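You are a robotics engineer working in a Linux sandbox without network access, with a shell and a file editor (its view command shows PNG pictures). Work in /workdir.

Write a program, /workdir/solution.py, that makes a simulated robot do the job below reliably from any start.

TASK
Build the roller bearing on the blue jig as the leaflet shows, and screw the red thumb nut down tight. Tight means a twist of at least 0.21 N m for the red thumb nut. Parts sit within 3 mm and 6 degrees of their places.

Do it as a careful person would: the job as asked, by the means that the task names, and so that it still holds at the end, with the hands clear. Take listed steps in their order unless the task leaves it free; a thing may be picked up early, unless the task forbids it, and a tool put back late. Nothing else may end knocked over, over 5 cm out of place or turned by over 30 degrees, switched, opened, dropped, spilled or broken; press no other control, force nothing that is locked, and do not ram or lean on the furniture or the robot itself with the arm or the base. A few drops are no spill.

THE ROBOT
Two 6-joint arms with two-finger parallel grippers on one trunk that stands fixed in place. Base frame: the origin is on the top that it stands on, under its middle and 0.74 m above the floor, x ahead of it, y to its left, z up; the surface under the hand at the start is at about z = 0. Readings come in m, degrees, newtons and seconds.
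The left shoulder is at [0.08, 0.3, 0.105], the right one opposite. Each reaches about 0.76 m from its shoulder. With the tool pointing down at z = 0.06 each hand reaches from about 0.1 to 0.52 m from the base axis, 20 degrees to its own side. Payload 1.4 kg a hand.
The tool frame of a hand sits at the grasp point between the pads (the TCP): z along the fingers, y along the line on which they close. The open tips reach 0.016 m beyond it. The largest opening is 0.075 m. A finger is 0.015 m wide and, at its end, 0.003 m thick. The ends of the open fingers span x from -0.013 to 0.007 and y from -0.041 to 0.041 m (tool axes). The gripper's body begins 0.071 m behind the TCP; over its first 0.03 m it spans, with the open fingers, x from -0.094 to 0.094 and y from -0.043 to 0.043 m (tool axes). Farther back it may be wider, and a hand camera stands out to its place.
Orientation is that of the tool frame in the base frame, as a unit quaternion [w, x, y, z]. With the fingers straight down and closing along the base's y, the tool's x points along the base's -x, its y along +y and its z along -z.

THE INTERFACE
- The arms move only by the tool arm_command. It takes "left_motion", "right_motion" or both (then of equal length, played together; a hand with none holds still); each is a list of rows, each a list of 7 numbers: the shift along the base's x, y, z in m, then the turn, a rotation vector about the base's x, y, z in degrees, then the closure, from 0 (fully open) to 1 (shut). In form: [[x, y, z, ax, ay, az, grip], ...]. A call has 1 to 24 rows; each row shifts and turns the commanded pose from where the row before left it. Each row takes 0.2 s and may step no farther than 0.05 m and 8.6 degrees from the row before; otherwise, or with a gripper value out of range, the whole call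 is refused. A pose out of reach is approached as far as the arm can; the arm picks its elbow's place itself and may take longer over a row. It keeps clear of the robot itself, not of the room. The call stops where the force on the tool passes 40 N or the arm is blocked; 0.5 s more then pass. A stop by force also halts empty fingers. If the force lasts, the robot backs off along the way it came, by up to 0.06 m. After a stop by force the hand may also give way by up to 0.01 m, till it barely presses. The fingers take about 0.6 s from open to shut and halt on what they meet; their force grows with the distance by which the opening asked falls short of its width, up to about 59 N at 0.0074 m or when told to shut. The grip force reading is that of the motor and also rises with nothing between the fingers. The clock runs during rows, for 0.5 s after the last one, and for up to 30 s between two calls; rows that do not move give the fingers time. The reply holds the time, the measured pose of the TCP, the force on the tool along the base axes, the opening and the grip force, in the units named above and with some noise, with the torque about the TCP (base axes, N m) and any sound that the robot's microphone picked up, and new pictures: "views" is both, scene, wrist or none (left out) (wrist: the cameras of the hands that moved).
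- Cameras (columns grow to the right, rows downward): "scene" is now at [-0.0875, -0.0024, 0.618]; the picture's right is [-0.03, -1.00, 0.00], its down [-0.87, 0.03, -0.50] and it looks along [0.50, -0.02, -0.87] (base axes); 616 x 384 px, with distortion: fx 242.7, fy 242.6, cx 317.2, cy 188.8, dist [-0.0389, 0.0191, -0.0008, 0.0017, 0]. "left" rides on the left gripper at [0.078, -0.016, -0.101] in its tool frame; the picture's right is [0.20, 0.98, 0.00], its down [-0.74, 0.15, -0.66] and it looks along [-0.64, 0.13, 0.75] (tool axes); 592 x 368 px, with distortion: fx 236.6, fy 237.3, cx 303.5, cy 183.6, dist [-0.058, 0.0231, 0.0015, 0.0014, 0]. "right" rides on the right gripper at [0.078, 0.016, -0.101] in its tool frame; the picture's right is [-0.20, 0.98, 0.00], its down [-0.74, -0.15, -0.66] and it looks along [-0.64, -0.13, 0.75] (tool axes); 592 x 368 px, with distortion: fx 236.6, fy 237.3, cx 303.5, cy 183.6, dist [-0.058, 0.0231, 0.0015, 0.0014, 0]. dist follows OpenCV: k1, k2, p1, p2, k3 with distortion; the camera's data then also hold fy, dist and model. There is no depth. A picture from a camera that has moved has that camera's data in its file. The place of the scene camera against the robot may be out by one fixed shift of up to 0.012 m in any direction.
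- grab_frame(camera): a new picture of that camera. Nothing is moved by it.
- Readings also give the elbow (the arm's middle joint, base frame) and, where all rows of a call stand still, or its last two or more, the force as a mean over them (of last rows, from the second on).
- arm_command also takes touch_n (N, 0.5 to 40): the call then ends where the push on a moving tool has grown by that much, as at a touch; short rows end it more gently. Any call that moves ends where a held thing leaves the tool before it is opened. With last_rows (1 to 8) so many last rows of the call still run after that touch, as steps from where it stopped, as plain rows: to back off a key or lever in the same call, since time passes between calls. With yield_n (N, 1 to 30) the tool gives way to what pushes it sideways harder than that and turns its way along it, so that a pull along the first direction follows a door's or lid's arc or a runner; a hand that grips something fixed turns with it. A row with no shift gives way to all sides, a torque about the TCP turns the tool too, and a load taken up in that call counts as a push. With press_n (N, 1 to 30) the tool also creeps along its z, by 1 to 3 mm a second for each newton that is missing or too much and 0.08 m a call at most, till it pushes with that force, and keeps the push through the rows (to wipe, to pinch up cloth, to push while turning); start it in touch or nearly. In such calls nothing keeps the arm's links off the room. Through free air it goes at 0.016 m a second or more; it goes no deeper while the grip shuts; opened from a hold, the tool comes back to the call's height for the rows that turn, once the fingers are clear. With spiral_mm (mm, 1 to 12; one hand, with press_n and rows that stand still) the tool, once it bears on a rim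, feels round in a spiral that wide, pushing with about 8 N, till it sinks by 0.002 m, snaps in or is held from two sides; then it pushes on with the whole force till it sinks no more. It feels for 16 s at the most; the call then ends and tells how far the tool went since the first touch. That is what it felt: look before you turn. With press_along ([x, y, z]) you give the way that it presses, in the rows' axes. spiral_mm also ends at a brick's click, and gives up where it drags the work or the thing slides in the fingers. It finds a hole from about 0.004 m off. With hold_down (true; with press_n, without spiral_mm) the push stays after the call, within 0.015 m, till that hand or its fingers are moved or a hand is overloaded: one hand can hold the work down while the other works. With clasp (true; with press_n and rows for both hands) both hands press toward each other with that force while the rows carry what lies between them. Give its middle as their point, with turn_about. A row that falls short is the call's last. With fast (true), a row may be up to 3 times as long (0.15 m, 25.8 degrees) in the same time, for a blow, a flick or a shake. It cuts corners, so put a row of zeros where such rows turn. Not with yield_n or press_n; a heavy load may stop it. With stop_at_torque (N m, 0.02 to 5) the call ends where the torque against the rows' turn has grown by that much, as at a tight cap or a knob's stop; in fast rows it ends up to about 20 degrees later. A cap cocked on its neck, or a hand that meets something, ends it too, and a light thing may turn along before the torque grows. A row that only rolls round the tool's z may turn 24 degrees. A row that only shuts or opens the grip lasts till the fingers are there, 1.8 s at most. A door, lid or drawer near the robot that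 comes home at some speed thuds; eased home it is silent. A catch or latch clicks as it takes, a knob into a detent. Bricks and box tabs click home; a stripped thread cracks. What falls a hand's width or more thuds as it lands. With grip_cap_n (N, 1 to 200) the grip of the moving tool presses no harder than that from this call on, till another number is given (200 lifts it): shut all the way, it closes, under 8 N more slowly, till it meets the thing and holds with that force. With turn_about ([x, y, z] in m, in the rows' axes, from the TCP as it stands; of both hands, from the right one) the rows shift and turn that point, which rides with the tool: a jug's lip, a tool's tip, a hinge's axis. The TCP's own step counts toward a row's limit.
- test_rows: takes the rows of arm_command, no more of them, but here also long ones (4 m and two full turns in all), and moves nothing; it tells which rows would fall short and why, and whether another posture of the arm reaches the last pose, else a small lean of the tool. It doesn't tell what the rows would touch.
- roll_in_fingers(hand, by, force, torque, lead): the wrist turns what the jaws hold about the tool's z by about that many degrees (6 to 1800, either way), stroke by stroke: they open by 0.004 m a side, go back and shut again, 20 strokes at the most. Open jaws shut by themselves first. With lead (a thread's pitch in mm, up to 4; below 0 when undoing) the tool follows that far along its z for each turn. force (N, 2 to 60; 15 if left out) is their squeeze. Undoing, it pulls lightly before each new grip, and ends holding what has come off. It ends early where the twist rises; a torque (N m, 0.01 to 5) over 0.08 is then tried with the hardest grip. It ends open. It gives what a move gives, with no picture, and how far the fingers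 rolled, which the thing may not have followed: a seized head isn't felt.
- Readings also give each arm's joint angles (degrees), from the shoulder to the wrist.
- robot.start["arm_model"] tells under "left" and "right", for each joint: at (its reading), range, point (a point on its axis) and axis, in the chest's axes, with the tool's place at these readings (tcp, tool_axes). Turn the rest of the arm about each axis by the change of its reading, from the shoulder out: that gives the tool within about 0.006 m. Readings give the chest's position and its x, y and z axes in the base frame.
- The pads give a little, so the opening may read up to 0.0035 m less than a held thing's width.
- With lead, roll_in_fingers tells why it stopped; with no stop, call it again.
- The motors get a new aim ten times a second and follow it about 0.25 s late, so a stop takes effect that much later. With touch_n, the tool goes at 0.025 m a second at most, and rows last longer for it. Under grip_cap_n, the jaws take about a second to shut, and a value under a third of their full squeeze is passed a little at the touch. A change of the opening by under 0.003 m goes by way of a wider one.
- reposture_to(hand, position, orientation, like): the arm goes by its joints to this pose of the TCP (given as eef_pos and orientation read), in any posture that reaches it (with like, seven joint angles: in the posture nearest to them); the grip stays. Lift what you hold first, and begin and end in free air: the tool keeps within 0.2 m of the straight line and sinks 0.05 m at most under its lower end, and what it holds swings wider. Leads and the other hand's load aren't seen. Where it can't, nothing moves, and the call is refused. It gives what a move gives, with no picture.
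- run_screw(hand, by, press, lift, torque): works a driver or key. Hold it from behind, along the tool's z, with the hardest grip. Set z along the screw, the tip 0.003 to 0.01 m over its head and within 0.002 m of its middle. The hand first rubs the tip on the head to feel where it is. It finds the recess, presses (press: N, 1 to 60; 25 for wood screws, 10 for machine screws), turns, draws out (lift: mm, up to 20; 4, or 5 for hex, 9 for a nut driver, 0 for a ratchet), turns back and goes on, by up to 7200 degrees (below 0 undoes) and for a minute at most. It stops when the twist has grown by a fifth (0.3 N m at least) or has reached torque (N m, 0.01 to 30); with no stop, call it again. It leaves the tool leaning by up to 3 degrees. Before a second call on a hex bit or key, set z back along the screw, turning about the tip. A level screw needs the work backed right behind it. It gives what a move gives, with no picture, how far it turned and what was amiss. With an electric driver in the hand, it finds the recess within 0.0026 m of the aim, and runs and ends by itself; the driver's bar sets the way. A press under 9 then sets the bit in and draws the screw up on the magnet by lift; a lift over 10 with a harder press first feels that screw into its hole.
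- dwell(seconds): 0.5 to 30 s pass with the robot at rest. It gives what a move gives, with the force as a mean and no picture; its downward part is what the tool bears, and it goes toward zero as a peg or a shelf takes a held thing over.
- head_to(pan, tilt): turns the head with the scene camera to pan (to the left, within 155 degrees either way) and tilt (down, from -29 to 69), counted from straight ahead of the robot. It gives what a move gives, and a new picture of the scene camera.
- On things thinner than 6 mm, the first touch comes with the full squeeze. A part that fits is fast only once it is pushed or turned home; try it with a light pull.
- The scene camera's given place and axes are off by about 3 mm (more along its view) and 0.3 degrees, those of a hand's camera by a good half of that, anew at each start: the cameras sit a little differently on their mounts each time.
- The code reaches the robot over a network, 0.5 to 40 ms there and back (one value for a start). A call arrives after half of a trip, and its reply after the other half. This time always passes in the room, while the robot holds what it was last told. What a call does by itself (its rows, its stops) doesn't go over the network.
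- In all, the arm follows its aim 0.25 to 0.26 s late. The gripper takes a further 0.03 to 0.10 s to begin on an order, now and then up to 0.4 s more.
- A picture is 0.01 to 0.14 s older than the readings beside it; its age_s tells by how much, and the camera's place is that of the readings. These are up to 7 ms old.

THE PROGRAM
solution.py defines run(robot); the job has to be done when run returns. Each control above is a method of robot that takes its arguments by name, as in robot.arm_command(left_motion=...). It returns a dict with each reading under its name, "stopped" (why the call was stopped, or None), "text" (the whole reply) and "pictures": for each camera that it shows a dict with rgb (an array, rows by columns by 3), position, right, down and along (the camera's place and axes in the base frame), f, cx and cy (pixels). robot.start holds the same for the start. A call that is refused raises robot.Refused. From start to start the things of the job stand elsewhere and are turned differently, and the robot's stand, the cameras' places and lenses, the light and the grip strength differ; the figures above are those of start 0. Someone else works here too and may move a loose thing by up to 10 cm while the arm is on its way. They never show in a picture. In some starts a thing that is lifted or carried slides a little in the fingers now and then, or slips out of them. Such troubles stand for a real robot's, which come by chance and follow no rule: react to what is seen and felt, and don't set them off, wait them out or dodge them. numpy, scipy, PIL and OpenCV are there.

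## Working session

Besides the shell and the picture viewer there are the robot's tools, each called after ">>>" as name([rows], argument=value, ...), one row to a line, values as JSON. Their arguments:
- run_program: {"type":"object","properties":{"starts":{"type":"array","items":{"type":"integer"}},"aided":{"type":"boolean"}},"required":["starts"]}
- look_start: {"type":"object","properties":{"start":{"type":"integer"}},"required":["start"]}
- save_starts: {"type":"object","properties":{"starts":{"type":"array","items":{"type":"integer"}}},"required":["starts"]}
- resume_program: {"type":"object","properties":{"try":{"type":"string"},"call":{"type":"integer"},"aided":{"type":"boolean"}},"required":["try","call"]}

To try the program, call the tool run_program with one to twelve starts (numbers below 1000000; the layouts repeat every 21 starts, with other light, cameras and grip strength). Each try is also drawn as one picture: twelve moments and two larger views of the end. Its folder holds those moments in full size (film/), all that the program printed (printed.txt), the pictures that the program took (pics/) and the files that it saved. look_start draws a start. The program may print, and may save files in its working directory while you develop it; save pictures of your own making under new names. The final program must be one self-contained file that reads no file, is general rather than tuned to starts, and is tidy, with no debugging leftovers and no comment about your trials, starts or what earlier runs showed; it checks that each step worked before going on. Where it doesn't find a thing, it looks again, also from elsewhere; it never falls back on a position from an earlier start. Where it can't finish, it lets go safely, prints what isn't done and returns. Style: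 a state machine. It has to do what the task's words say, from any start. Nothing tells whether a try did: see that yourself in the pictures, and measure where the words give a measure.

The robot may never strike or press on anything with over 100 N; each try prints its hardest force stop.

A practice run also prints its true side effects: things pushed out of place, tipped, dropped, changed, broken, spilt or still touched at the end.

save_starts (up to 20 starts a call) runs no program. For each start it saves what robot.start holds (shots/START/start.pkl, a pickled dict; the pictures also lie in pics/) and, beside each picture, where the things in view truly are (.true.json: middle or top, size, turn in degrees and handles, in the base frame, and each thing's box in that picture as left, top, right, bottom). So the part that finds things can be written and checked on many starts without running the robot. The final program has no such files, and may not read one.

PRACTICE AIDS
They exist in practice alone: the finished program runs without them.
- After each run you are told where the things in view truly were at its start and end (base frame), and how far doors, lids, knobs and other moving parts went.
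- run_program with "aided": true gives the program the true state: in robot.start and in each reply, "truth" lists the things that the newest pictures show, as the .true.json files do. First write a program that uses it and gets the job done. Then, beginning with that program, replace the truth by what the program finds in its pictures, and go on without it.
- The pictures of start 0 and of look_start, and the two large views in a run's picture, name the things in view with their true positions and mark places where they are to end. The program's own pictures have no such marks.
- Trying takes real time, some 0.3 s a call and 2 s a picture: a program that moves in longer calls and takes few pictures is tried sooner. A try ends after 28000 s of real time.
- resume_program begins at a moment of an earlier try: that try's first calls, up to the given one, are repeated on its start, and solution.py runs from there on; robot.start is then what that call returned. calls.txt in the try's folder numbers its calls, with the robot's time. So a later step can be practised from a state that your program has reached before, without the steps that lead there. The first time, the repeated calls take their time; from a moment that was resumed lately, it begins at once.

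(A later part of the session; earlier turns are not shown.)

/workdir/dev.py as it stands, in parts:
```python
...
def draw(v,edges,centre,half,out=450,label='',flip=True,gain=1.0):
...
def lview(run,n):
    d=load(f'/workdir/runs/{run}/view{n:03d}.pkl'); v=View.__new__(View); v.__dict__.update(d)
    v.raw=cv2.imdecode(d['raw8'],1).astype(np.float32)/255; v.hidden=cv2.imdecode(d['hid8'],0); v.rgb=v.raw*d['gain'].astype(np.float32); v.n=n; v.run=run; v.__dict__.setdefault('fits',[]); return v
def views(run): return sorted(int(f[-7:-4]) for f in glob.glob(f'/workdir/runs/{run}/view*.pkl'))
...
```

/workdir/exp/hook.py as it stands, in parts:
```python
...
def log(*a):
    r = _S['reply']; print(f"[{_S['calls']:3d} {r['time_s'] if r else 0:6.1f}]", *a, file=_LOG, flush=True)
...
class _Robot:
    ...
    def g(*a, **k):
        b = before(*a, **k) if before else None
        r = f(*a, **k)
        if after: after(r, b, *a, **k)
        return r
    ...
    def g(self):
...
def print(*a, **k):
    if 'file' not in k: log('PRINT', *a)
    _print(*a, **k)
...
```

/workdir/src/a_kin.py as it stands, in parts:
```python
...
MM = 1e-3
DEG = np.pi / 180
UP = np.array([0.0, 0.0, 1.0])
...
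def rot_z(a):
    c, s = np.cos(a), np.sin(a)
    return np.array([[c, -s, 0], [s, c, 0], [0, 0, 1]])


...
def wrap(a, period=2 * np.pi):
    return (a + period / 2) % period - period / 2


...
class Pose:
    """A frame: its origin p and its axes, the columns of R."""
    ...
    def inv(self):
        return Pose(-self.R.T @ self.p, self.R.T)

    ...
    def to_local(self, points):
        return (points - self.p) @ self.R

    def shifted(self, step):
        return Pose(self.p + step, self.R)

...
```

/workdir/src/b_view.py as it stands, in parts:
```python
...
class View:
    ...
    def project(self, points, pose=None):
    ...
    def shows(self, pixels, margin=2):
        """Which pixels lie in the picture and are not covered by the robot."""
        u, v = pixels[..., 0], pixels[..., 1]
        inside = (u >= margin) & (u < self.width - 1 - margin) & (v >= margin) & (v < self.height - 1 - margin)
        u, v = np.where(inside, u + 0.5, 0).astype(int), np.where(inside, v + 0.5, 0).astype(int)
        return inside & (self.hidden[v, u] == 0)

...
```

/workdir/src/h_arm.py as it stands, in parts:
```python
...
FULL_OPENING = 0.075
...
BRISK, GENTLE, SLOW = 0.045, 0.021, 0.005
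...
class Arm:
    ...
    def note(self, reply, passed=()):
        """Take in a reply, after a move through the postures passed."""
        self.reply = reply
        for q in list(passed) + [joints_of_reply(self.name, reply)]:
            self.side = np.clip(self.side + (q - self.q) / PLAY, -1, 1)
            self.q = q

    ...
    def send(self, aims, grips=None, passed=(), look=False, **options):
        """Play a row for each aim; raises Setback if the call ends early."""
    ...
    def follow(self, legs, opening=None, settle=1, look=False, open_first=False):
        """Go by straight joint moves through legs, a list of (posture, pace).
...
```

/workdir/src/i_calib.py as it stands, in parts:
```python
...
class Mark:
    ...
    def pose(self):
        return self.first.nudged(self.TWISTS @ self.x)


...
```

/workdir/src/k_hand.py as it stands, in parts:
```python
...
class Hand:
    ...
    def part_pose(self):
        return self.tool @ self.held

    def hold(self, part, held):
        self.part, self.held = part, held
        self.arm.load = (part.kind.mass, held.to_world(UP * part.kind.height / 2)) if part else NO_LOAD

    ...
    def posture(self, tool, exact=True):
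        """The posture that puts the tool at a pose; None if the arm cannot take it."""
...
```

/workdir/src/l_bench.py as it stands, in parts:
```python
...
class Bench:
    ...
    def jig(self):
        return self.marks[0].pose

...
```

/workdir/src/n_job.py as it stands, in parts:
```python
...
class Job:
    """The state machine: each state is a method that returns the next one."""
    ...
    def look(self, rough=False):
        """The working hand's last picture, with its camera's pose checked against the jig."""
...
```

```bash
cd /workdir && cat src/i_calib.py; cat exp/hook.py build.py dev.py; cat exp/x_s.py; ls exp runs; nproc
```

```text
# --------------------------------------------------------------------------
# Where the hands and cameras truly are
# --------------------------------------------------------------------------


class Eye:
    """The errors of an arm and its camera, as numbers that Calibration fits.

    They are: each joint's zero, its play and its sag under torque, the shift of
    the arm's foot, and the shift and turn of the camera on the hand.
    """

    DOUBT = np.r_[np.array([1.5, 1.5, 1.5, 2, 2, 2.5]) * DEG, np.array([0.05, 0.05, 0.05, 0.05, 0.05, 0.05]) * DEG,
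                  np.array([0, 0.1, 0.2, 0.5, 0.5, 0.5]) * DEG, [1.5 * MM] * 3, [0.3 * MM] * 3, [0.25 * DEG] * 3]
    SCATTER = np.array([0.05, 0.05, 0.05, 0.05, 0.05, 0.05]) * DEG

    def __init__(self, hand, mount):
        self.hand, self.first_mount = hand, mount
        self.x = np.zeros(len(self.DOUBT))

    @property
    def mount(self):
        return Pose(self.x[21:24], rot_vec(self.x[24:])) @ self.first_mount

    def joint_errors(self, q, side, load):
        return self.x[:6] - (PLAY + self.x[6:12]) * side + self.x[12:18] * weight_torques(self.hand, q, load)

    def tool(self, q, side=0, load=NO_LOAD):
        return forward(self.hand, q + self.joint_errors(q, side, load)).shifted(self.x[18:21])

    def posture(self, tool, side=0, load=NO_LOAD):
        """The motors' angles that put the tool truly at a pose; None if it is too far."""
        q = inverse(self.hand, tool.shifted(-self.x[18:21]))
        return None if q is None else q - self.joint_errors(q, side, load)

    def camera(self, state):
        return self.tool(*state) @ self.mount

    def slopes(self, state, point):
        """The twists about a point, riding with the camera, of the errors and of the scatter."""
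        q, side, load = state
        tool = self.tool(*state)
        joints = joint_twists(self.hand, q + self.joint_errors(*state), point)
        lever = point - tool.p
        return (np.hstack([joints, -joints * side, joints * weight_torques(self.hand, q, load), np.eye(6, 3),
                           np.vstack([tool.R, np.zeros((3, 3))]), np.vstack([np.cross(tool.R.T, lever).T, tool.R])]),
                joints * self.SCATTER)


class HeadEye:
    """The shift and turn of the head camera from where it is said to be."""

    DOUBT = np.array([7 * MM] * 3 + [0.3 * DEG] * 3)

    def __init__(self):
        self.x = np.zeros(6)

    def camera(self, told):
        return told.nudged(self.x)

    def slopes(self, told, point):
        twists = np.eye(6)
        twists[:3, 3:] = np.cross(np.eye(3), point - told.p).T
        return twists, twists * np.repeat([1 * MM, 0.1 * DEG], 3)


class Mark:
    """A plate on the bench that the cameras are checked against."""

    DOUBT = np.array([0.05, 0.05, 0.2])
    TWISTS = np.eye(6)[:, [0, 1, 5]]

    def __init__(self, pose, shape):
        self.first, self.shape, self.x = pose, shape, np.zeros(3)

    @property
    def pose(self):
        return self.first.nudged(self.TWISTS @ self.x)


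class Calibration:
    """Fits the eyes' errors and the marks' places to all sightings of the marks."""

    def __init__(self, unknowns):
        ends = np.cumsum([len(item.x) for item in unknowns])
        self.spans = [(item, slice(end - len(item.x), end)) for item, end in zip(unknowns, ends)]
        self.scale = np.concatenate([item.DOUBT for item in unknowns]) + 1e-9
        self.sightings, self.terms = [], []

    def term(self, eye, state, mark, seen, doubt):
        """What a sighting adds to the normal equations, around the present values."""
        camera, span = eye.camera(state), dict(self.spans)
        miss = (camera @ seen).twist_to(mark.pose)
        slope = np.zeros((6, len(self.scale)))
        slope[:, span[eye]], scatter = eye.slopes(state, camera.to_world(seen.p))
        slope[:, span[mark]] = -Mark.TWISTS
        turn = np.kron(np.eye(2), camera.R)
        weight = np.linalg.inv(turn @ doubt @ turn.T + scatter @ scatter.T)
        settled = len(self.terms) == len(self.sightings) or sum(s[0] is eye for s in self.sightings) > 8
        weight /= np.sqrt(1 + settled * miss @ weight @ miss / 25)
        wanted = miss + slope @ np.concatenate([item.x for item, _ in self.spans])
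        slope *= self.scale
        return np.c_[slope.T @ weight @ slope, slope.T @ weight @ wanted]

    def add(self, eye, state, mark, view, fit):
        """Take in a sighting; returns the likeliest pose of the camera at that moment."""
        turn = np.kron(np.eye(2), view.pose.R)
        doubt = np.linalg.inv(turn.T @ fit.information @ turn + np.eye(6))
        self.sightings.append((eye, state, mark, view.pose.inv() @ fit.pose, doubt))
        self.terms.append(self.term(*self.sightings[-1]))
        self.solve()
        camera = eye.camera(state)
        seen = camera @ view.pose.inv() @ fit.pose
        scatter = eye.slopes(state, seen.p)[1]
        scatter = 4 * scatter @ scatter.T
        miss = scatter @ np.linalg.solve(scatter + turn @ doubt @ turn.T, seen.twist_to(mark.pose))
        return Pose(seen.p).nudged(miss) @ Pose(-seen.p) @ camera

    def solve(self):
        total = np.sum(self.terms, axis=0)
        x = np.linalg.solve(total[:, :-1] + np.eye(len(total)), total[:, -1]) * self.scale
        for item, span in self.spans:
            item.x = x[span]

    def refine(self, rounds=2):
        for _ in range(rounds if self.sightings else 0):
            self.terms = [self.term(*sighting) for sighting in self.sightings]
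            self.solve()


# ======================= development hook (not part of the final program) =======================
import io, os, pickle, sys, time, traceback
np.set_printoptions(precision=2, suppress=True, linewidth=200)
_G = globals()
_LOG = open('trace.txt', 'w')
_S = {'calls': 0, 'robot': None, 'job': None, 'views': 0, 'reply': None, 'fits': [], 'state': ''}
def log(*a):
    r = _S['reply']; print(f"[{_S['calls']:3d} {r['time_s'] if r else 0:6.1f}]", *a, file=_LOG, flush=True)
class _Pk(pickle.Pickler):
    def persistent_id(self, o):
        if o is _S['robot']: return 'robot'
        if isinstance(o, (type, type(log), Kind)):
            for k, v in _G.items():
                if v is o and getattr(o, '__module__', __name__) == __name__: return k
        if isinstance(o, dict) and 'pictures' in o and o is not _S['reply']: return ('small', {k: v for k, v in o.items() if k not in ('pictures', 'truth', 'text')})
class _Up(pickle.Unpickler):
    def persistent_load(self, k): return _S['robot'] if k == 'robot' else k[1] if isinstance(k, tuple) else _G[k]
class _Robot:
    def __init__(self, r): self._r = r; self.start = r.start; self.Refused = r.Refused
    def __getattr__(self, name):
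        f = getattr(self._r, name)
        def call(*a, **k):
            t = time.time(); r = f(*a, **k); _S['calls'] += 1
            if 'time_s' in r: _S['reply'] = r
            h = k.get('hand') or ('left' if 'left_motion' in k else 'right' if 'right_motion' in k else None)
            if h and h + '_eef_pos' in r:
                log('   ', name, h, len(k.get(h + '_motion', [])), 'p', np.array(r[h + '_eef_pos']) * 1e3, 'w %.1f' % (r[h + '_gripper_width'] * 1e3), 'F', r[h + '_ft_force'], 'T', r[h + '_ft_torque'][2],
                    *(['STOP', r['stopped']] if r.get('stopped') else []), *[(x, r[x]) for x in r if 'sound' in x or 'heard' in x], '%.1fs' % (time.time() - t))
            else: log('   ', name, k)
            return r
        return call
def _wrap(cls, name, after=None, before=None):
    f = getattr(cls, name) if cls else _G[name]
    def g(*a, **k):
        b = before(*a, **k) if before else None
        r = f(*a, **k)
        if after: after(r, b, *a, **k)
        return r
    g.__name__ = name
    setattr(cls, name, g) if cls else _G.__setitem__(name, g)
def _fit(r, b, view, shape, pose, *a, **k):
    who = sys._getframe(2).f_code.co_name
    if who == 'check_mount' and _S['calls']: return
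    if who in ('fit_part', 'find_slab', 'find_leaflet') and not (who == 'fit_part' and sys._getframe(3).f_code.co_name == 'refresh' and _S['job'].move and flat_distance(pose.p, _S['job'].move.part.pose.p) < 0.005): return
    d = pose.twist_to(r.pose); nm = getattr(shape, '__name__', '?')
    if r.count or who != 'sight': log('      fit', who, nm, 'sup %.2f n %d' % (r.support, r.count), 'd', d[:3] * 1e3, d[3:] / DEG)
    view.__dict__.setdefault('fits', []).append((who, nm, pose, r.pose, view.pose, r.support))
def _flush():
    for n, view, extra in _S['fits']:
        with open(f'view{n:03d}.pkl', 'wb') as f:
            d = {k: v for k, v in view.__dict__.items() if k not in ('raw', 'rgb', 'hidden')}
            d['raw8'] = cv2.imencode('.png', (view.raw * 255).round().astype(np.uint8))[1]; d['hid8'] = cv2.imencode('.png', view.hidden)[1]
            d['gain'] = view.rgb.sum((0, 1)) / view.raw.sum((0, 1)); d.update(extra); _Pk(f).dump(d)
    _S['fits'] = []
def _look(view, b, job, *a, **k):
    h = job.hand; n = _S['calls']; _flush()
    _S['fits'].append((n, view, dict(hand=h.name, state=h.arm.state, tool=h.tool, held=h.held, kind=h.part and h.part.kind, jig=job.bench.jig, opening=h.arm.opening, phase=_S['state'],
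                                     built=[(p.kind, p.pose) for p in job.bench.built], truth=_S['reply'].get('truth'))))
    m = h.eye.tool(*h.arm.state).twist_to(h.tool); log('      look bias', m[:3] * 1e3, m[3:] / DEG)
def _swung(r, b, hand, point, goal):
    log('      swung', r[[1, 3, 4]] / DEG, 'part-goal', (point - goal) * 1e3, *(['tilt', hand.part_pose.R[:2, 2] / DEG] if hand.part else []), 'q', hand.arm.q / DEG)
def _follow(r, b, arm, legs, *a, **k):
    with open('follow.pkl', 'ab') as f: pickle.dump((_S['state'], arm.name, r, arm.q, arm.load, arm.learnt, k.get('settle', a[1] if len(a) > 1 else 1), legs[-1][1], arm.lead(*r)), f)
    log('      miss', (arm.links - legs[-1][0]) / DEG, 'mm', (forward(arm.name, arm.links).p - forward(arm.name, legs[-1][0]).p) * 1e3)
def _trim(r, b, arm, links, tol): log('      trim miss', ((arm.links - links) / DEG)[[1, 3, 4]])
def _move(m, b, *a):
    log('   move', m and (m.hand.name, m.part.kind.name, m.part.pose.p * 1e3, 'pitch %.0f' % (np.arcsin(m.grip.R[0, 2]) / DEG), 'cost %.2f' % m.cost, 'q', m.pick.above / DEG, 'spot', m.spot), 'cpu %.1f' % (time.process_time() - b))
def _hold(r, b, hand, part, held):
    if part: log('      held', held.p * 1e3, held.R[:, 2] / DEG, 'vs plan', (held @ _S['job'].move.grip).p * 1e3)
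_wrap(None, 'fit_outline', _fit); _wrap(Job, 'look', _look); _wrap(Hand, 'swung', _swung); _wrap(Arm, 'follow', _follow); _wrap(Arm, 'trim', _trim)
_wrap(Planner, 'next_move', _move, lambda *a: time.process_time()); _wrap(Hand, 'hold', _hold)
def _state(name):
    f = getattr(Job, name)
    def g(self):
        _flush(); _S['state'] = name; b = self.bench
        log('==', name, len(b.built) if b else '', *([[(p.kind.name[:3], *(p.pose.p[:2] * 1e3).round().astype(int).tolist()) for p in b.loose]] if b and _S.get('last') == 'survey' else []))
        if name == 'choose' and b.built: log('   built', [(p.kind.name[:3], p.pose.p[:2] * 1e3, round(p.pose.yaw / DEG, 1)) for p in b.built[:2]], 'jig', b.jig.p * 1e3, round(b.jig.yaw / DEG, 1))
        _S['last'] = name
        if name in SAVE:
            with open(f"job{_S['calls']:03d}.pkl", 'wb') as fh: _Pk(fh).dump((self, name, _S['calls']))
        if STOP and STOP(self, name): log('hook stop'); return None
        return f(self)
    g.__name__ = name; setattr(Job, name, g)
_src = open(__file__).read() if '__file__' in _G else ''
for _n in STATES: _state(_n)
_print = print
def print(*a, **k):
    if 'file' not in k: log('PRINT', *a)
    _print(*a, **k)
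def run(robot):
    _S['robot'] = robot = _Robot(robot); _S['reply'] = robot.start
    try:
        if RESUME:
            job, name, _S['calls'] = _Up(open(RESUME, 'rb')).load()
            if 'PATCH' in _G: PATCH(job)
            name = RESUME_STATE or name
        else: job, name = Job(robot), 'begin'
        _S['job'] = job; job.run(getattr(job, name))
    except Exception:
        log(traceback.format_exc()); _print(traceback.format_exc()[-900:])
    _flush(); log('end'); _print('calls', _S['calls'], 'built', len(_S['job'].bench.built))
"""python3 build.py [final] [resume=runs/x/jobN.pkl] [state=name] [stop=expr] [extra=file]"""
import sys,glob,re
o=dict(a.split('=',1) if '=' in a else (a,1) for a in sys.argv[1:])
s=''.join(open(f).read() for f in sorted(glob.glob('/workdir/src/*.py')))
if 'final' not in o:
    job=s[s.index("# ---- states"):]; states=[n for n in re.findall(r"    def (\w+)\(self\):",job) if re.search(r"self\.%s\b(?![(.])"%n,s[s.index("class Job"):]) or n=="begin"]; states=[n for n in states if n not in ('entry',)]
    if 'extra' in o: s+=open(o['extra']).read()
    s+=f"\nSTATES={states!r}\nSAVE=('choose','carry','line_up','insert','screw','recover','grasp','set_down','release')\nRESUME={('/workdir/'+o['resume']) if 'resume' in o else None!r}\nRESUME_STATE={o.get('state')!r}\nSTOP={'lambda job,name: '+o['stop'] if 'stop' in o else None}\n"+open('/workdir/exp/hook.py').read()
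    print(states)
compile(s,'solution.py','exec'); open('/workdir/solution.py','w').write(s); print(len(s.splitlines()),'lines')
from scipy.optimize import least_squares
import glob,pickle,json,sys,time
exec(''.join(open(f).read() for f in sorted(glob.glob('/workdir/src/*.py'))))
np.set_printoptions(precision=4,suppress=True,linewidth=200)
from mont import mont
def start(i): return pickle.load(open(f'/workdir/shots/{i}/start.pkl','rb'))
def truth(i,cams=('scene','left','right')):
    out={}
    for c in cams:
        for t in json.load(open(f'/workdir/shots/{i}/pics/000_{c}.true.json'))['things']: out[(t['name'],tuple(t['centre']))]=t
    return list(out.values())
def bgr(v): return np.clip(v.rgb[...,::-1]*255,0,255).astype(np.uint8)
def tool_read(r,h):
    q=r[h+'_orientation']; return Pose(r[h+'_eef_pos'],Rotation.from_quat([*q[1:],q[0]]).as_matrix())
def draw(v,edges,centre,half,out=450,label='',flip=True,gain=1.0):
    uv=v.project(np.array(centre)[None])[0]; s=out/(2*half*v.focal[0]/v.pose.to_local(np.array(centre))[2]); f=-s if flip else s
    M=np.array([[f,0,out/2-f*uv[0]],[0,f,out/2-f*uv[1]]]); b=np.clip(bgr(v)*gain,0,255).astype(np.uint8); im=cv2.warpAffine(b,M,(out,out),flags=cv2.INTER_CUBIC)
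    cols=[(0,0,255),(255,0,255),(0,255,255),(255,128,0)]
    for k,e in enumerate(edges):
        if e is None: continue
        pts=e.points if hasattr(e,'points') else e
        if len(pts)==0: continue
        for p in v.project(pts)@M[:,:2].T+M[:,2]: cv2.circle(im,tuple(int(t) for t in (p*8).round()),8,cols[k%4],-1,cv2.LINE_AA,3)
    cv2.putText(im,label,(4,16),0,0.5,(0,255,255),1); return im
class _Up(pickle.Unpickler):
    def persistent_load(self,k): return None if k=='robot' else k[1] if isinstance(k,tuple) else globals()[k]
def load(f): return _Up(open(f,'rb')).load()
def lview(run,n):
    d=load(f'/workdir/runs/{run}/view{n:03d}.pkl'); v=View.__new__(View); v.__dict__.update(d)
    v.raw=cv2.imdecode(d['raw8'],1).astype(np.float32)/255; v.hidden=cv2.imdecode(d['hid8'],0); v.rgb=v.raw*d['gain'].astype(np.float32); v.n=n; v.run=run; v.__dict__.setdefault('fits',[]); return v
def views(run): return sorted(int(f[-7:-4]) for f in glob.glob(f'/workdir/runs/{run}/view*.pkl'))
def overlay(v,scale=1.0,label=''):
    im=cv2.resize(bgr(v),None,fx=scale,fy=scale,interpolation=cv2.INTER_CUBIC)
    for who,nm,p0,p1,cam,sup in v.fits:
        if nm not in globals(): continue
        e=globals()[nm](p1.to_local(cam.p)).moved(p1)
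        for p in (v.project(e.points,cam)+0.5)*scale-0.5:
            if abs(p).max()<1e4: cv2.circle(im,tuple(int(t) for t in (p*8).round()),7,(0,0,255) if sup>0.7 else (255,0,255),-1,cv2.LINE_AA,3)
    im=im[::-1,::-1].copy(); cv2.putText(im,f'{v.n} {v.phase} {label}',(4,16),0,0.5,(0,255,255),1); return im
def plot(series,w=600,h=260,label='',lim=None):
    im=np.full((h,w,3),255,np.uint8); X=np.concatenate([s[0] for s in series]); Y=np.concatenate([s[1] for s in series])
    x0,x1,y0,y1=X.min(),X.max(),*(lim or (Y.min(),Y.max()))
    for k,(x,y) in enumerate(series):
        p=np.c_[10+(np.array(x)-x0)/(x1-x0+1e-9)*(w-20),h-10-(np.array(y)-y0)/(y1-y0+1e-9)*(h-30)].astype(np.int32); c=[(0,0,255),(255,0,0),(0,150,0),(0,150,200),(150,0,150)][k%5]
        cv2.polylines(im,[p],False,c,1,cv2.LINE_AA)
        for t in p: cv2.circle(im,tuple(int(u) for u in t),2,c,-1)
    cv2.putText(im,f'{label} x {x0:.2f}..{x1:.2f} y {y0:.2f}..{y1:.2f}',(4,14),0,0.45,(0,0,0),1); cv2.rectangle(im,(0,0),(w-1,h-1),(0,0,0)); return im
def close(v,half=0.035,out=400,edges=True,centre=None,label=''):
    P=v.tool@v.held if v.held else None; E=[]
    if edges:
        for who,nm,p0,p1,cam,sup in v.fits:
            if nm in globals() and who!='sight': E.append(globals()[nm](p1.to_local(cam.p)).moved(p1))
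    c=centre if centre is not None else (P.to_world(UP*v.kind.height/2) if P else v.tool.to_world(np.array([0,0,0.025])))
    return draw(v,E,c,half,out,f'{v.n} {v.phase} {label}')
def follows(run):
    f=open(f'/workdir/runs/{run}/follow.pkl','rb'); out=[]
    while True:
        try: out.append(pickle.load(f))
        except EOFError: return out
def PATCH(job):
    job.surveys=1
def _screw(self):
    hand, bench = self.hand, self.bench
    arm = hand.arm
    yaw = hand.part_pose.yaw; g = self.move.grip.shifted(UP * 1.5 * MM); z = 70 * MM
    hand.hold(None, None); arm.note(self.robot.start); arm.aim = None; arm.grip = 1.0
    def tool(y, z, d=(0, 0)): return Pose(bench.jig.p + np.array([d[0], d[1], z]), rot_z(yaw + y * DEG)) @ g
    def go(legs, label, look=False, **k):
        arm.follow([(hand.posture(t), BRISK) for t in legs], settle=3, look=look, **k)
        if look: self.look()
        P = hand.tool @ g.inv()
        log('NUT', label, 'at', (P.p - bench.jig.p) * 1e3, 'yaw %.1f' % (wrap(P.yaw - yaw) / DEG), 'F', arm.reply[hand.name + '_ft_force'], 'T', arm.reply[hand.name + '_ft_torque'], 'w', arm.opening, arm.reply[hand.name + '_finger_force'], [l for l in arm.reply['text'].splitlines() if 'sound' in l or 'hear' in l])
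        return P.p[2]
    go([tool(112, z)], 'open', opening=0.05, open_first=True)
    caps = [12] * 8 + [20, 30, 45, 200]
    while caps:
        cap = caps.pop(0)
        arm.send([arm.aim], [1.0], grip_cap_n=cap)
        y = 112; n = 0
        while y > -112 and n < 3:
            ys = np.arange(y - 7, max(y - (57 if z > 68.5 * MM else 15), -113), -7); y = ys[-1]
            go([tool(u, z - 0.5 * MM) for u in ys], f'cap {cap} turn {y}')
            n += abs(arm.reply[hand.name + '_ft_torque'][2]) > 0.17
        if n >= 3: caps = [c for c in caps if c > 12]
        go([tool(u, z) for u in np.arange(y + 7, 113, 7)], 'back', True, opening=0.05, open_first=True)
        view = self.look()
        fit = fit_outline(view, nut_shape, Pose(bench.jig.p + UP * z), np.array([0.3 * MM, 0.3 * MM, 4 * MM, 0.01, 0.01, 1e-4]), reaches=(3, 2, 1.5))
        z = fit.pose.p[2]
        log('NUT seen z %.2f' % (z * 1e3), 'sup', fit.support, (fit.pose.p - bench.jig.p) * 1e3, 'jig', bench.jig.p * 1e3, bench.jig.yaw / DEG)
    return None
_screw.__name__='screw'; Job.screw=_screw
exp:
C.pkl
D.pkl
P.pkl
an1.py
an2.py
an3.py
an4.py
an5.py
an6.py
an7.py
an8.py
an9.py
c1.py
c2.py
d1.py
d2.py
e1.py
e2.py
e3.py
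e4.py
e5.py
e_far.py
f1.py
hook.py
lay.py
lib0.py
p1.py
t1.py
t2.py
t3.py
t4.py
x_s.py

runs:
002_start1
004_start0
005_start0
006_start0
007_start1
007_start13
007_start2
007_start4
007_start8
007_start9
008_start1
009_start1
010_start1
011_start1
011_start9
012_start1
013_start1
013_start9
014_start9
015_start1
016_start1
017_start1
018_start1
019_start1
020_start1
021_start1
022_start1
2
```

View /workdir/start0/pics/000_scene.png

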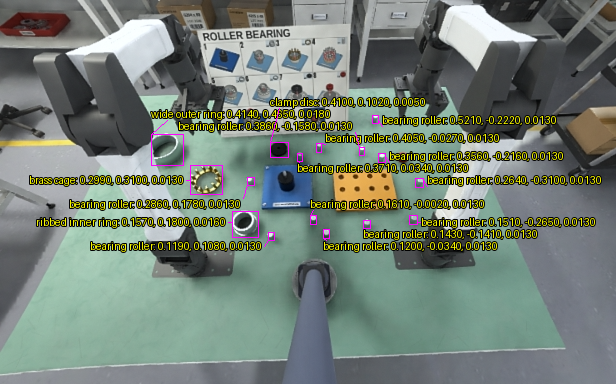

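```bash
cd /workdir && grep -n "NUT" runs/022_start1/trace.txt | cut -c1-200 | tail -50; ls runs/022_start1 | head -60; tail -5 runs/022_start1/calls.txt
```

```text
188:[362  993.9] NUT back at [ 1.2  -1.48 68.38] yaw 111.4 F [1.3, 0.4, -0.6] T [0.01, 0.01, -0.03] w 0.0496 0.0 []
192:[362  993.9] NUT seen z 66.32 sup 0.38333333333333336 [-0.51 -0.1  66.32] jig [314.27 116.13   0.  ] -0.5471760987109342
196:[364  998.0] NUT cap 12 turn 98 at [ 0.68  0.79 67.22] yaw 98.0 F [-1.2, -0.8, 0.3] T [0.03, -0.04, 0.01] w 0.031 12.2 []
199:[365  999.7] NUT cap 12 turn 84 at [ 0.39  0.65 67.09] yaw 83.8 F [-0.7, -0.7, 0.5] T [0.05, 0.08, 0.0] w 0.031 12.7 []
202:[366 1001.6] NUT cap 12 turn 70 at [-0.56 -0.41 67.05] yaw 70.1 F [-0.6, -0.6, 1.1] T [0.09, 0.08, 0.06] w 0.031 11.8 []
205:[367 1003.4] NUT cap 12 turn 56 at [ 1.65  0.99 66.91] yaw 56.3 F [0.0, -0.2, 0.1] T [-0.02, -0.01, 0.09] w 0.0306 8.9 []
208:[368 1005.1] NUT cap 12 turn 42 at [ 0.67 -0.06 66.87] yaw 43.0 F [-0.5, -0.6, 0.5] T [0.11, 0.01, 0.13] w 0.031 10.0 []
211:[369 1006.9] NUT cap 12 turn 28 at [-0.91  0.17 66.78] yaw 28.3 F [-0.4, -0.3, -0.5] T [0.12, -0.02, 0.11] w 0.0312 12.3 []
214:[370 1008.6] NUT cap 12 turn 14 at [ 1.6  -0.59 66.72] yaw 14.7 F [1.1, 0.0, -0.4] T [0.08, 0.02, 0.06] w 0.0305 8.7 []
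217:[371 1010.4] NUT cap 12 turn 0 at [ 1.39 -1.3  66.62] yaw 0.3 F [0.4, -0.8, -1.1] T [0.08, 0.0, 0.13] w 0.0311 12.4 []
220:[372 1012.1] NUT cap 12 turn -14 at [ 0.96 -1.28 66.97] yaw -13.7 F [0.7, -1.0, 0.3] T [0.05, -0.05, 0.08] w 0.0307 9.2 []
223:[373 1013.8] NUT cap 12 turn -28 at [ 1.3  -1.23 66.97] yaw -27.5 F [-0.1, -1.0, 0.4] T [-0.01, -0.05, 0.06] w 0.0311 12.3 []
226:[374 1015.6] NUT cap 12 turn -42 at [ 1.2  -0.57 66.92] yaw -42.1 F [0.1, -0.4, 1.2] T [0.0, -0.08, -0.01] w 0.0306 10.1 []
229:[375 1017.3] NUT cap 12 turn -56 at [ 0.44 -0.96 66.84] yaw -55.2 F [-0.7, -0.7, 1.4] T [0.0, -0.06, 0.17] w 0.0311 11.6 []
232:[376 1019.1] NUT cap 12 turn -70 at [-0.   -0.49 66.66] yaw -69.7 F [-0.9, 0.8, -0.4] T [-0.01, -0.06, 0.07] w 0.0308 10.2 []
235:[377 1020.8] NUT cap 12 turn -84 at [ 0.2  -0.75 66.75] yaw -83.1 F [0.2, -1.9, 1.9] T [-0.09, -0.06, 0.13] w 0.0309 11.0 []
238:[378 1022.5] NUT cap 12 turn -98 at [ 0.62  0.43 66.71] yaw -97.8 F [-0.1, 0.1, -1.3] T [-0.03, -0.03, 0.1] w 0.0315 11.6 []
241:[379 1024.3] NUT cap 12 turn -112 at [-0.68 -0.64 66.68] yaw -111.5 F [-0.4, -0.1, -0.8] T [-0.07, -0.04, 0.21] w 0.0307 10.2 []
247:[381 1033.3] NUT back at [ 2.83 -1.86 67.68] yaw 111.6 F [1.2, 0.1, 1.0] T [-0.01, 0.03, -0.03] w 0.0499 0.1 []
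251:[381 1033.3] NUT seen z 65.67 sup 0.38333333333333336 [-0.17 -0.02 65.67] jig [314.27 116.1    0.  ] -0.5507918808956377
255:[383 1037.3] NUT cap 12 turn 98 at [ 0.46 -0.53 66.37] yaw 98.5 F [-0.2, -2.1, -0.7] T [0.05, 0.0, 0.08] w 0.031 10.8 []
258:[384 1039.1] NUT cap 12 turn 84 at [ 0.28  0.24 65.96] yaw 84.2 F [-0.5, -0.5, -0.8] T [0.07, 0.09, 0.04] w 0.0314 11.6 []
261:[385 1040.8] NUT cap 12 turn 70 at [ 0.91  0.74 65.9 ] yaw 70.9 F [-0.2, 0.2, 0.1] T [0.04, 0.02, 0.15] w 0.0309 8.0 []
264:[386 1042.5] NUT cap 12 turn 56 at [-0.13  0.16 65.82] yaw 56.4 F [-1.5, -1.4, -1.1] T [0.07, 0.03, 0.09] w 0.0311 12.1 []
267:[387 1044.3] NUT cap 12 turn 42 at [-0.31 -0.15 65.82] yaw 42.4 F [-1.3, 0.3, -0.3] T [-0.06, 0.01, 0.1] w 0.0304 8.9 []
270:[388 1046.0] NUT cap 12 turn 28 at [-0.84 -0.01 65.82] yaw 28.6 F [-1.0, -0.4, 0.7] T [0.1, -0.02, 0.12] w 0.0314 12.3 []
273:[389 1047.7] NUT cap 12 turn 14 at [ 1.03 -0.32 65.96] yaw 13.9 F [0.1, -0.8, 0.2] T [0.09, 0.04, 0.05] w 0.0306 8.6 []
276:[390 1049.5] NUT cap 12 turn 0 at [ 2.04 -1.15 65.97] yaw 0.6 F [-2.0, 1.1, 0.0] T [0.11, -0.04, 0.09] w 0.0313 12.2 []
279:[391 1051.2] NUT cap 12 turn -14 at [ 1.51 -0.21 66.61] yaw -14.1 F [-0.7, 0.7, -0.2] T [0.07, -0.07, 0.01] w 0.0306 9.5 []
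282:[392 1053.0] NUT cap 12 turn -28 at [ 1.32 -2.44 66.61] yaw -27.4 F [0.5, -1.1, -0.2] T [-0.03, -0.05, 0.12] w 0.0313 12.2 []
285:[393 1054.7] NUT cap 12 turn -42 at [ 0.98 -1.95 66.5 ] yaw -41.9 F [0.2, -0.6, 0.2] T [0.03, -0.07, 0.03] w 0.0307 10.4 []
288:[394 1056.4] NUT cap 12 turn -56 at [ 0.42 -1.72 66.33] yaw -55.3 F [0.8, -0.2, 1.2] T [0.0, -0.03, 0.12] w 0.0311 11.0 []
291:[395 1058.2] NUT cap 12 turn -70 at [ 0.48  0.2  66.21] yaw -69.8 F [0.0, 0.3, 0.2] T [-0.01, 0.06, 0.05] w 0.0311 11.3 []
294:[396 1059.9] NUT cap 12 turn -84 at [ 0.03 -0.89 66.51] yaw -83.2 F [-1.1, -0.6, 0.1] T [-0.05, -0.11, 0.17] w 0.031 9.8 []
297:[397 1061.7] NUT cap 12 turn -98 at [ 1.35  0.9  66.55] yaw -97.7 F [-0.1, -0.4, 0.6] T [-0.06, -0.04, 0.06] w 0.0315 11.6 []
300:[398 1063.4] NUT cap 12 turn -112 at [-0.48 -0.92 66.44] yaw -111.5 F [-0.1, -0.5, 0.4] T [-0.09, -0.04, 0.15] w 0.0307 9.2 []
306:[400 1072.5] NUT back at [ 2.11 -0.49 67.47] yaw 111.6 F [-0.2, 0.8, 0.3] T [0.01, -0.01, -0.04] w 0.0496 0.0 []
310:[400 1072.5] NUT seen z 66.17 sup 0.38333333333333336 [-0.59 -0.11 66.17] jig [314.27 116.07   0.  ] -0.5555737203505781
314:[402 1076.5] NUT cap 12 turn 98 at [ 1.81  3.55 66.62] yaw 98.7 F [-0.4, 0.0, -0.7] T [0.03, 0.04, 0.14] w 0.0305 9.8 []
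317:[403 1078.4] NUT cap 12 turn 84 at [-0.14 -0.43 66.45] yaw 84.2 F [0.5, -0.4, -0.7] T [-0.01, -0.09, 0.07] w 0.0313 12.7 []
320:[404 1080.2] NUT cap 12 turn 70 at [ 1.32  1.4  66.21] yaw 70.6 F [0.2, -0.3, 0.3] T [0.04, 0.09, 0.06] w 0.0308 9.6 []
323:[405 1081.9] NUT cap 12 turn 56 at [ 0.8   0.69 66.15] yaw 56.5 F [0.0, 0.0, -0.9] T [0.1, 0.04, 0.08] w 0.0314 12.8 []
326:[406 1083.7] NUT cap 12 turn 42 at [ 0.77  0.37 66.3 ] yaw 42.2 F [-0.4, 0.9, 0.2] T [0.05, -0.01, 0.03] w 0.0306 9.7 []
329:[407 1085.4] NUT cap 12 turn 28 at [ 0.86  0.16 66.6 ] yaw 28.6 F [-0.3, 0.3, -0.2] T [0.06, 0.03, 0.1] w 0.0311 12.6 []
332:[408 1087.2] NUT cap 12 turn 14 at [ 0.56 -0.16 66.45] yaw 13.7 F [0.0, 0.8, 0.3] T [-0.03, 0.02, -0.04] w 0.0308 9.8 []
335:[409 1088.9] NUT cap 12 turn 0 at [ 1.72 -0.94 66.18] yaw 0.8 F [-1.0, -0.1, -0.3] T [0.06, -0.04, 0.18] w 0.0311 12.2 []
338:[410 1090.6] NUT cap 12 turn -14 at [ 1.81 -1.47 66.35] yaw -14.1 F [0.6, -1.1, 0.7] T [0.08, -0.02, 0.04] w 0.0311 11.3 []
341:[411 1092.4] NUT cap 12 turn -28 at [ 3.3  -3.51 67.25] yaw -27.3 F [0.7, -2.5, 1.4] T [-0.01, -0.02, 0.17] w 0.0311 11.6 []
344:[412 1094.1] NUT cap 12 turn -42 at [ 3.12 -7.27 67.39] yaw -41.8 F [-0.5, -0.6, 0.1] T [0.0, -0.03, 0.06] w 0.0303 7.4 []
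347:[413 1096.1] NUT cap 12 turn -56 at [  1.98 -17.82  66.62] yaw -56.8 F [0.3, -4.1, 0.3] T [0.12, -0.05, -0.01] w 0.0166 3.2 []
calls.txt
film
film.png
follow.pkl
job301.pkl
job414.pkl
pics
printed.txt
solution.py
trace.txt
view310.pkl
view317.pkl
view324.pkl
view343.pkl
view362.pkl
view381.pkl
view400.pkl
468 1090.6 s arm_command
469 1092.4 s arm_command
470 1094.1 s arm_command
471 1096.1 s arm_command
472 1096.8 s arm_command
```

```bash
cd /workdir && grep -n " 1033.3 \| 1014\| 993.9 " runs/022_start1/calls.txt; cat > exp/x_t.py <<'EOF'
def PATCH(job):
    job.surveys=1
def _screw(self):
    hand, bench = self.hand, self.bench
    arm = hand.arm
    yaw = hand.part_pose.yaw; g = self.move.grip.shifted(UP * 1.5 * MM); z = 66.5 * MM
    hand.hold(None, None); arm.note(self.robot.start); arm.aim = None; arm.grip = 1 - 0.05 / FULL_OPENING
    def tool(y, z, d=(0, 0)): return Pose(bench.jig.p + np.array([d[0], d[1], z]), rot_z(yaw + y * DEG)) @ g
    def go(legs, label, look=False, **k):
        arm.follow([(hand.posture(t), BRISK) for t in legs], settle=3, look=look, **k)
        if look: self.look()
        P = hand.tool @ g.inv()
        log('NUT', label, 'at', (P.p - bench.jig.p) * 1e3, 'yaw %.1f' % (wrap(P.yaw - yaw) / DEG), 'F', arm.reply[hand.name + '_ft_force'], 'T', arm.reply[hand.name + '_ft_torque'], 'w', arm.opening, arm.reply[hand.name + '_finger_force'], 'lag', (arm.aim - arm.q) / DEG, [l for l in arm.reply['text'].splitlines() if 'sound' in l or 'hear' in l])
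        return P.p[2]
    go([tool(100, z)], 'open', True)
    arm.send([arm.aim], [1.0], grip_cap_n=200)
    for y in np.arange(96, 0, -4):
        go([tool(y, z)], f'turn {y}')
    go([tool(y, z)], 'open', True, opening=0.05, open_first=True)
    go([tool(y, z + 0.02)], 'up', True)
    return None
_screw.__name__='screw'; Job.screw=_screw
EOF
python3 build.py resume=runs/022_start1/job301.pkl state=screw extra=exp/x_t.py
```

```text
420:420 993.9 s arm_command
439:439 1033.3 s arm_command
['begin', 'survey', 'choose', 'approach', 'grasp', 'set_down', 'carry', 'line_up', 'insert', 'release', 'screw', 'recover', 'give_up']
2108 lines
```

>>> resume_program(try="022_start1", call=439)

```text
start 1: the program ran to its end; ended at 1078 s after 29 calls; force stops 0; side effects: none; picture: runs/023_start1/film.png
truly, at the start (base frame, m): bearing roller middle [0.2, -0.022, 0.013], turned 37.0 degrees; bearing roller middle [0.229, 0.047, 0.013], turned 94.0 degrees; bearing roller middle [0.439, -0.025, 0.013], turned 6.0 degrees; bearing roller middle [0.551, -0.164, 0.013], turned 70.0 degrees; bearing roller middle [0.398, -0.084, 0.013], turned 27.0 degrees; bearing roller middle [0.108, 0.003, 0.013], turned 28.0 degrees; bearing roller middle [0.115, 0.147, 0.013], turned -97.0 degrees; bearing roller middle [0.411, -0.265, 0.013], turned -48.0 degrees; bearing roller middle [0.24, -0.23, 0.013], turned 154.0 degrees; bearing roller middle [0.297, 0.017, 0.013], turned -137.0 degrees; bearing roller middle [0.158, -0.03, 0.013], turned 67.0 degrees; bearing roller middle [0.402, -0.215, 0.013], turned -143.0 degrees; ribbed inner ring middle [0.194, 0.2, 0.016], turned -9.0 degrees; brass cage middle [0.35, 0.315, 0.013], turned -83.0 degrees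; wide outer ring middle [0.374, 0.475, 0.018], turned 77.0 degrees; thin angle ring middle [0.221, 0.383, 0.007], turned 82.0 degrees
truly, at the end (base frame, m): bearing roller middle [0.355, 0.023, 0.007], turned 25.0 degrees; bearing roller middle [0.288, 0.101, 0.03], turned 1.0 degrees; bearing roller middle [0.339, 0.087, 0.03], turned -97.0 degrees; bearing roller middle [0.288, 0.138, 0.03], turned -175.0 degrees; bearing roller middle [0.301, 0.153, 0.031], turned 12.0 degrees; bearing roller middle [0.352, 0.138, 0.03], turned 119.0 degrees; bearing roller middle [0.411, -0.265, 0.013], turned -48.0 degrees; bearing roller middle [0.375, 0.17, 0.019], turned -2.0 degrees; bearing roller middle [0.281, 0.119, 0.03], turned 138.0 degrees; bearing roller middle [0.323, 0.236, 0.007], turned 95.0 degrees; bearing roller middle [0.302, 0.088, 0.03], turned -115.0 degrees; ribbed inner ring middle [0.32, 0.12, 0.028], turned 34.0 degrees; brass cage middle [0.32, 0.119, 0.025], turned -120.0 degrees; thin angle ring middle [0.32, 0.12, 0.05], turned 20.0 degrees; clamp disc middle [0.32, 0.12, 0.062], turned -154.0 degrees; red thumb nut middle [0.32, 0.12, 0.075], turned -117.0 degrees
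calls 330 built 17
```

```bash
cd /workdir && grep -n "NUT\|STOP\|PRINT" runs/023_start1/trace.txt | cut -c1-250 | tail -50; cat runs/023_start1/printed.txt | tail
```

```text
7:[303 1035.7] NUT open at [-2.14  1.09 65.68] yaw 99.9 F [-1.0, 0.5, -0.6] T [-0.01, -0.01, 0.02] w 0.0498 0.0 lag [ 0.08  0.23 -0.6   0.11  0.25  0.26] []
11:[305 1038.3] NUT turn 96 at [ 0.29  0.26 65.85] yaw 97.4 F [0.1, -1.1, 0.1] T [0.15, 0.23, 0.18] w 0.03 55.5 lag [ 0.14  0.34 -0.57  0.42  0.36  1.58] []
14:[306 1039.9] NUT turn 92 at [-0.07 -0.42 65.66] yaw 93.6 F [-1.3, -1.0, 0.4] T [-0.14, -0.06, 0.19] w 0.03 54.9 lag [ 0.17  0.32 -0.57  0.37  0.29  2.03] []
17:[307 1041.4] NUT turn 88 at [-0.45 -0.7  65.7 ] yaw 89.7 F [0.0, -0.9, 0.7] T [-0.08, 0.06, 0.17] w 0.03 55.2 lag [ 0.08  0.35 -0.6   0.35  0.29  2.13] []
20:[308 1042.9] NUT turn 84 at [-0.52 -0.73 65.65] yaw 86.1 F [0.2, -0.8, -0.8] T [-0.01, 0.17, 0.28] w 0.03 54.6 lag [-0.01  0.31 -0.58  0.26  0.36  2.45] []
23:[309 1044.7] NUT turn 80 at [-0.72 -0.95 65.66] yaw 82.3 F [-0.3, 0.1, 0.1] T [0.05, 0.05, 0.31] w 0.03 54.5 lag [ 0.04  0.2  -0.47  0.09  0.47  2.65] []
26:[310 1046.2] NUT turn 76 at [-0.94 -0.96 65.72] yaw 78.9 F [-2.1, -1.3, 0.0] T [0.02, 0.02, 0.4] w 0.03 55.0 lag [-0.22  0.28 -0.56  0.05  0.46  3.24] []
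29:[311 1047.7] NUT turn 72 at [-0.8  -1.15 65.77] yaw 75.2 F [-1.6, -0.5, 0.5] T [-0.12, -0.12, 0.55] w 0.03 55.2 lag [-0.28 -0.06 -0.16 -0.35  0.52  3.45] []
32:[312 1049.3] NUT turn 68 at [-0.69 -1.32 65.76] yaw 71.4 F [-0.1, -1.1, 0.5] T [0.2, 0.09, 0.47] w 0.03 55.0 lag [-0.33 -0.1  -0.13 -0.51  0.56  3.65] []
35:[313 1050.9] NUT turn 64 at [-0.64 -1.14 65.69] yaw 68.1 F [-1.3, -0.3, 0.0] T [0.09, 0.11, 0.54] w 0.03 55.2 lag [-0.36  0.04 -0.3  -0.41  0.48  4.26] []
38:[314 1052.5] NUT turn 60 at [-0.55 -1.21 65.65] yaw 64.2 F [0.0, -0.6, -0.1] T [0.15, 0.12, 0.58] w 0.03 55.4 lag [-0.42  0.02 -0.29 -0.48  0.51  4.32] []
41:[315 1054.0] NUT turn 56 at [-0.49 -1.24 65.62] yaw 61.0 F [-1.6, -1.3, 0.0] T [0.12, 0.11, 0.71] w 0.0303 55.2 lag [-0.55  0.17 -0.49 -0.37  0.58  4.99] []
44:[316 1055.5] NUT turn 52 at [-0.72 -1.35 65.65] yaw 57.7 F [-0.9, -0.7, -0.1] T [0.21, 0.1, 0.79] w 0.0303 55.1 lag [-0.61  0.31 -0.66 -0.06  0.6   5.6 ] []
47:[317 1057.1] NUT turn 48 at [-0.35 -1.33 65.69] yaw 53.8 F [-1.2, -1.3, -0.4] T [0.11, 0.04, 0.77] w 0.0304 55.5 lag [-0.73  0.03 -0.33 -0.3   0.7   5.57] []
50:[318 1058.6] NUT turn 44 at [ 0.59 -0.99 65.81] yaw 49.6 F [0.5, -1.8, 1.4] T [0.06, 0.02, 0.79] w 0.0306 55.1 lag [-0.75 -0.2   0.02 -0.65  0.51  5.4 ] []
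53:[319 1060.1] NUT turn 40 at [ 1.   -0.94 65.75] yaw 45.4 F [-0.1, -0.6, -0.5] T [0.26, 0.16, 0.68] w 0.0307 55.2 lag [-0.86  0.04 -0.27 -0.44  0.59  5.12] []
56:[320 1061.8] NUT turn 36 at [ 1.48 -0.69 65.73] yaw 41.0 F [0.1, 0.0, 1.3] T [0.18, 0.17, 0.66] w 0.0307 54.8 lag [-0.74  0.11 -0.3   0.19  0.29  4.85] []
59:[321 1063.3] NUT turn 32 at [ 2.03 -0.6  65.98] yaw 36.3 F [0.9, 0.1, -0.6] T [0.07, 0.16, 0.56] w 0.0306 54.5 lag [-0.72  0.14 -0.24  0.34  0.23  4.15] []
62:[322 1064.8] NUT turn 28 at [ 0.87 -1.3  65.89] yaw 30.6 F [-0.2, 0.8, -0.4] T [-0.04, -0.02, 0.37] w 0.03 54.5 lag [-0.42  0.24 -0.39  0.55  0.08  2.68] []
65:[323 1066.4] NUT turn 24 at [ 1.38 -1.32 65.89] yaw 27.3 F [-0.8, -0.4, 0.1] T [0.24, 0.06, 0.37] w 0.0297 55.2 lag [-0.55  0.28 -0.42  0.64  0.    3.27] []
68:[324 1067.9] NUT turn 20 at [ 1.49 -2.06 65.95] yaw 25.2 F [1.0, -0.3, 0.9] T [0.13, 0.09, 0.67] w 0.0297 55.5 lag [-0.74  0.1  -0.2   0.37  0.09  5.02] []
71:[325 1069.6] NUT turn 16 at [ 1.65 -1.93 65.87] yaw 22.5 F [0.5, 0.5, 0.7] T [0.07, 0.12, 0.88] w 0.0298 54.8 lag [-0.86  0.29 -0.44  0.63 -0.12  6.2 ] []
74:[326 1071.1] NUT turn 12 at [ 2.11 -2.29 66.07] yaw 18.9 F [1.8, -0.8, 0.3] T [0.16, 0.05, 0.91] w 0.0302 54.9 lag [-0.95 -0.02 -0.    0.31  0.05  6.5 ] []
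77:[327 1072.6] NUT turn 8 at [ 1.79 -2.32 66.18] yaw 15.3 F [0.4, -0.8, -0.6] T [0.11, 0.08, 0.98] w 0.0299 55.1 lag [-0.98  0.15 -0.18  0.52 -0.01  6.9 ] []
80:[328 1074.2] NUT turn 4 at [ 2.42 -2.47 66.15] yaw 11.0 F [1.3, -0.2, 0.7] T [-0.07, 0.23, 1.0] w 0.03 54.7 lag [-0.92  0.16 -0.16  0.72  0.24  6.64] []
86:[329 1076.1] NUT open at [ 0.58  0.8  66.53] yaw 4.1 F [-0.3, 0.4, -0.2] T [0.01, 0.04, 0.05] w 0.0502 0.1 lag [-0.04  0.2  -0.19  0.2  -0.02  0.35] []
92:[330 1077.8] NUT up at [-1.42  1.07 82.62] yaw 3.6 F [-0.1, 0.0, 0.2] T [0.01, -0.01, 0.03] w 0.0502 0.0 lag [-0.15 -0.47 -0.71  0.41  0.05  0.06] []
calls 330 built 17
```

```bash
cd /workdir && cat > exp/l1.py <<'EOF'
from dev import *
L=[(0.355,0.023,0.007),(0.323,0.236,0.007),(0.375,0.17,0.019)]
ims=[]
for run in ('016_start1','017_start1'):
    for n in views(run):
        v=lview(run,n)
        for p in L:
            p=np.array(p)+[-0.0057,-0.0039,0]
            uv=v.project(p[None]); d=np.linalg.norm(v.pose.p-p)
            if v.shows(uv,15).all() and v.pose.to_local(p)[2]>0: ims.append((tuple(p),run,n,draw(v,[],p,0.03,180,f'{n} {d*1e3:.0f}')))
print(len(ims))
sel=[]
for k in sorted({i[0] for i in ims}):
    a=[i[3] for i in ims if i[0]==k]; sel+=[a[int(j)] for j in np.linspace(0,len(a)-1,14)]
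cv2.imwrite('v/a.png',np.vstack([np.hstack(sel[i:i+7]) for i in range(0,42,7)]))
EOF
cat mont.py | head -20; PYTHONPATH=$PYTHONPATH:. python3 exp/l1.py || python3 -c "exec(open('exp/l1.py').read())"
```

```text
import sys,cv2,numpy as np
def mont(files,out,cols=3,scale=1.0,rot=False,crop=None):
    ims=[]
    for f in files:
        im=cv2.imread(f) if isinstance(f,str) else f
        if crop: im=im[crop[1]:crop[3],crop[0]:crop[2]]
        if rot: im=im[::-1,::-1]
        im=cv2.resize(im,None,fx=scale,fy=scale,interpolation=cv2.INTER_CUBIC)
        if isinstance(f,str): cv2.putText(im,f.split('/')[-1],(4,14),0,0.5,(0,255,255),1)
        ims.append(im)
    h=max(i.shape[0] for i in ims); w=max(i.shape[1] for i in ims)
    ims=[cv2.copyMakeBorder(i,0,h-i.shape[0],0,w-i.shape[1],0) for i in ims]
    while len(ims)%cols: ims.append(np.zeros_like(ims[0]))
    cv2.imwrite(out,np.vstack([np.hstack(ims[i:i+cols]) for i in range(0,len(ims),cols)]))
32
```

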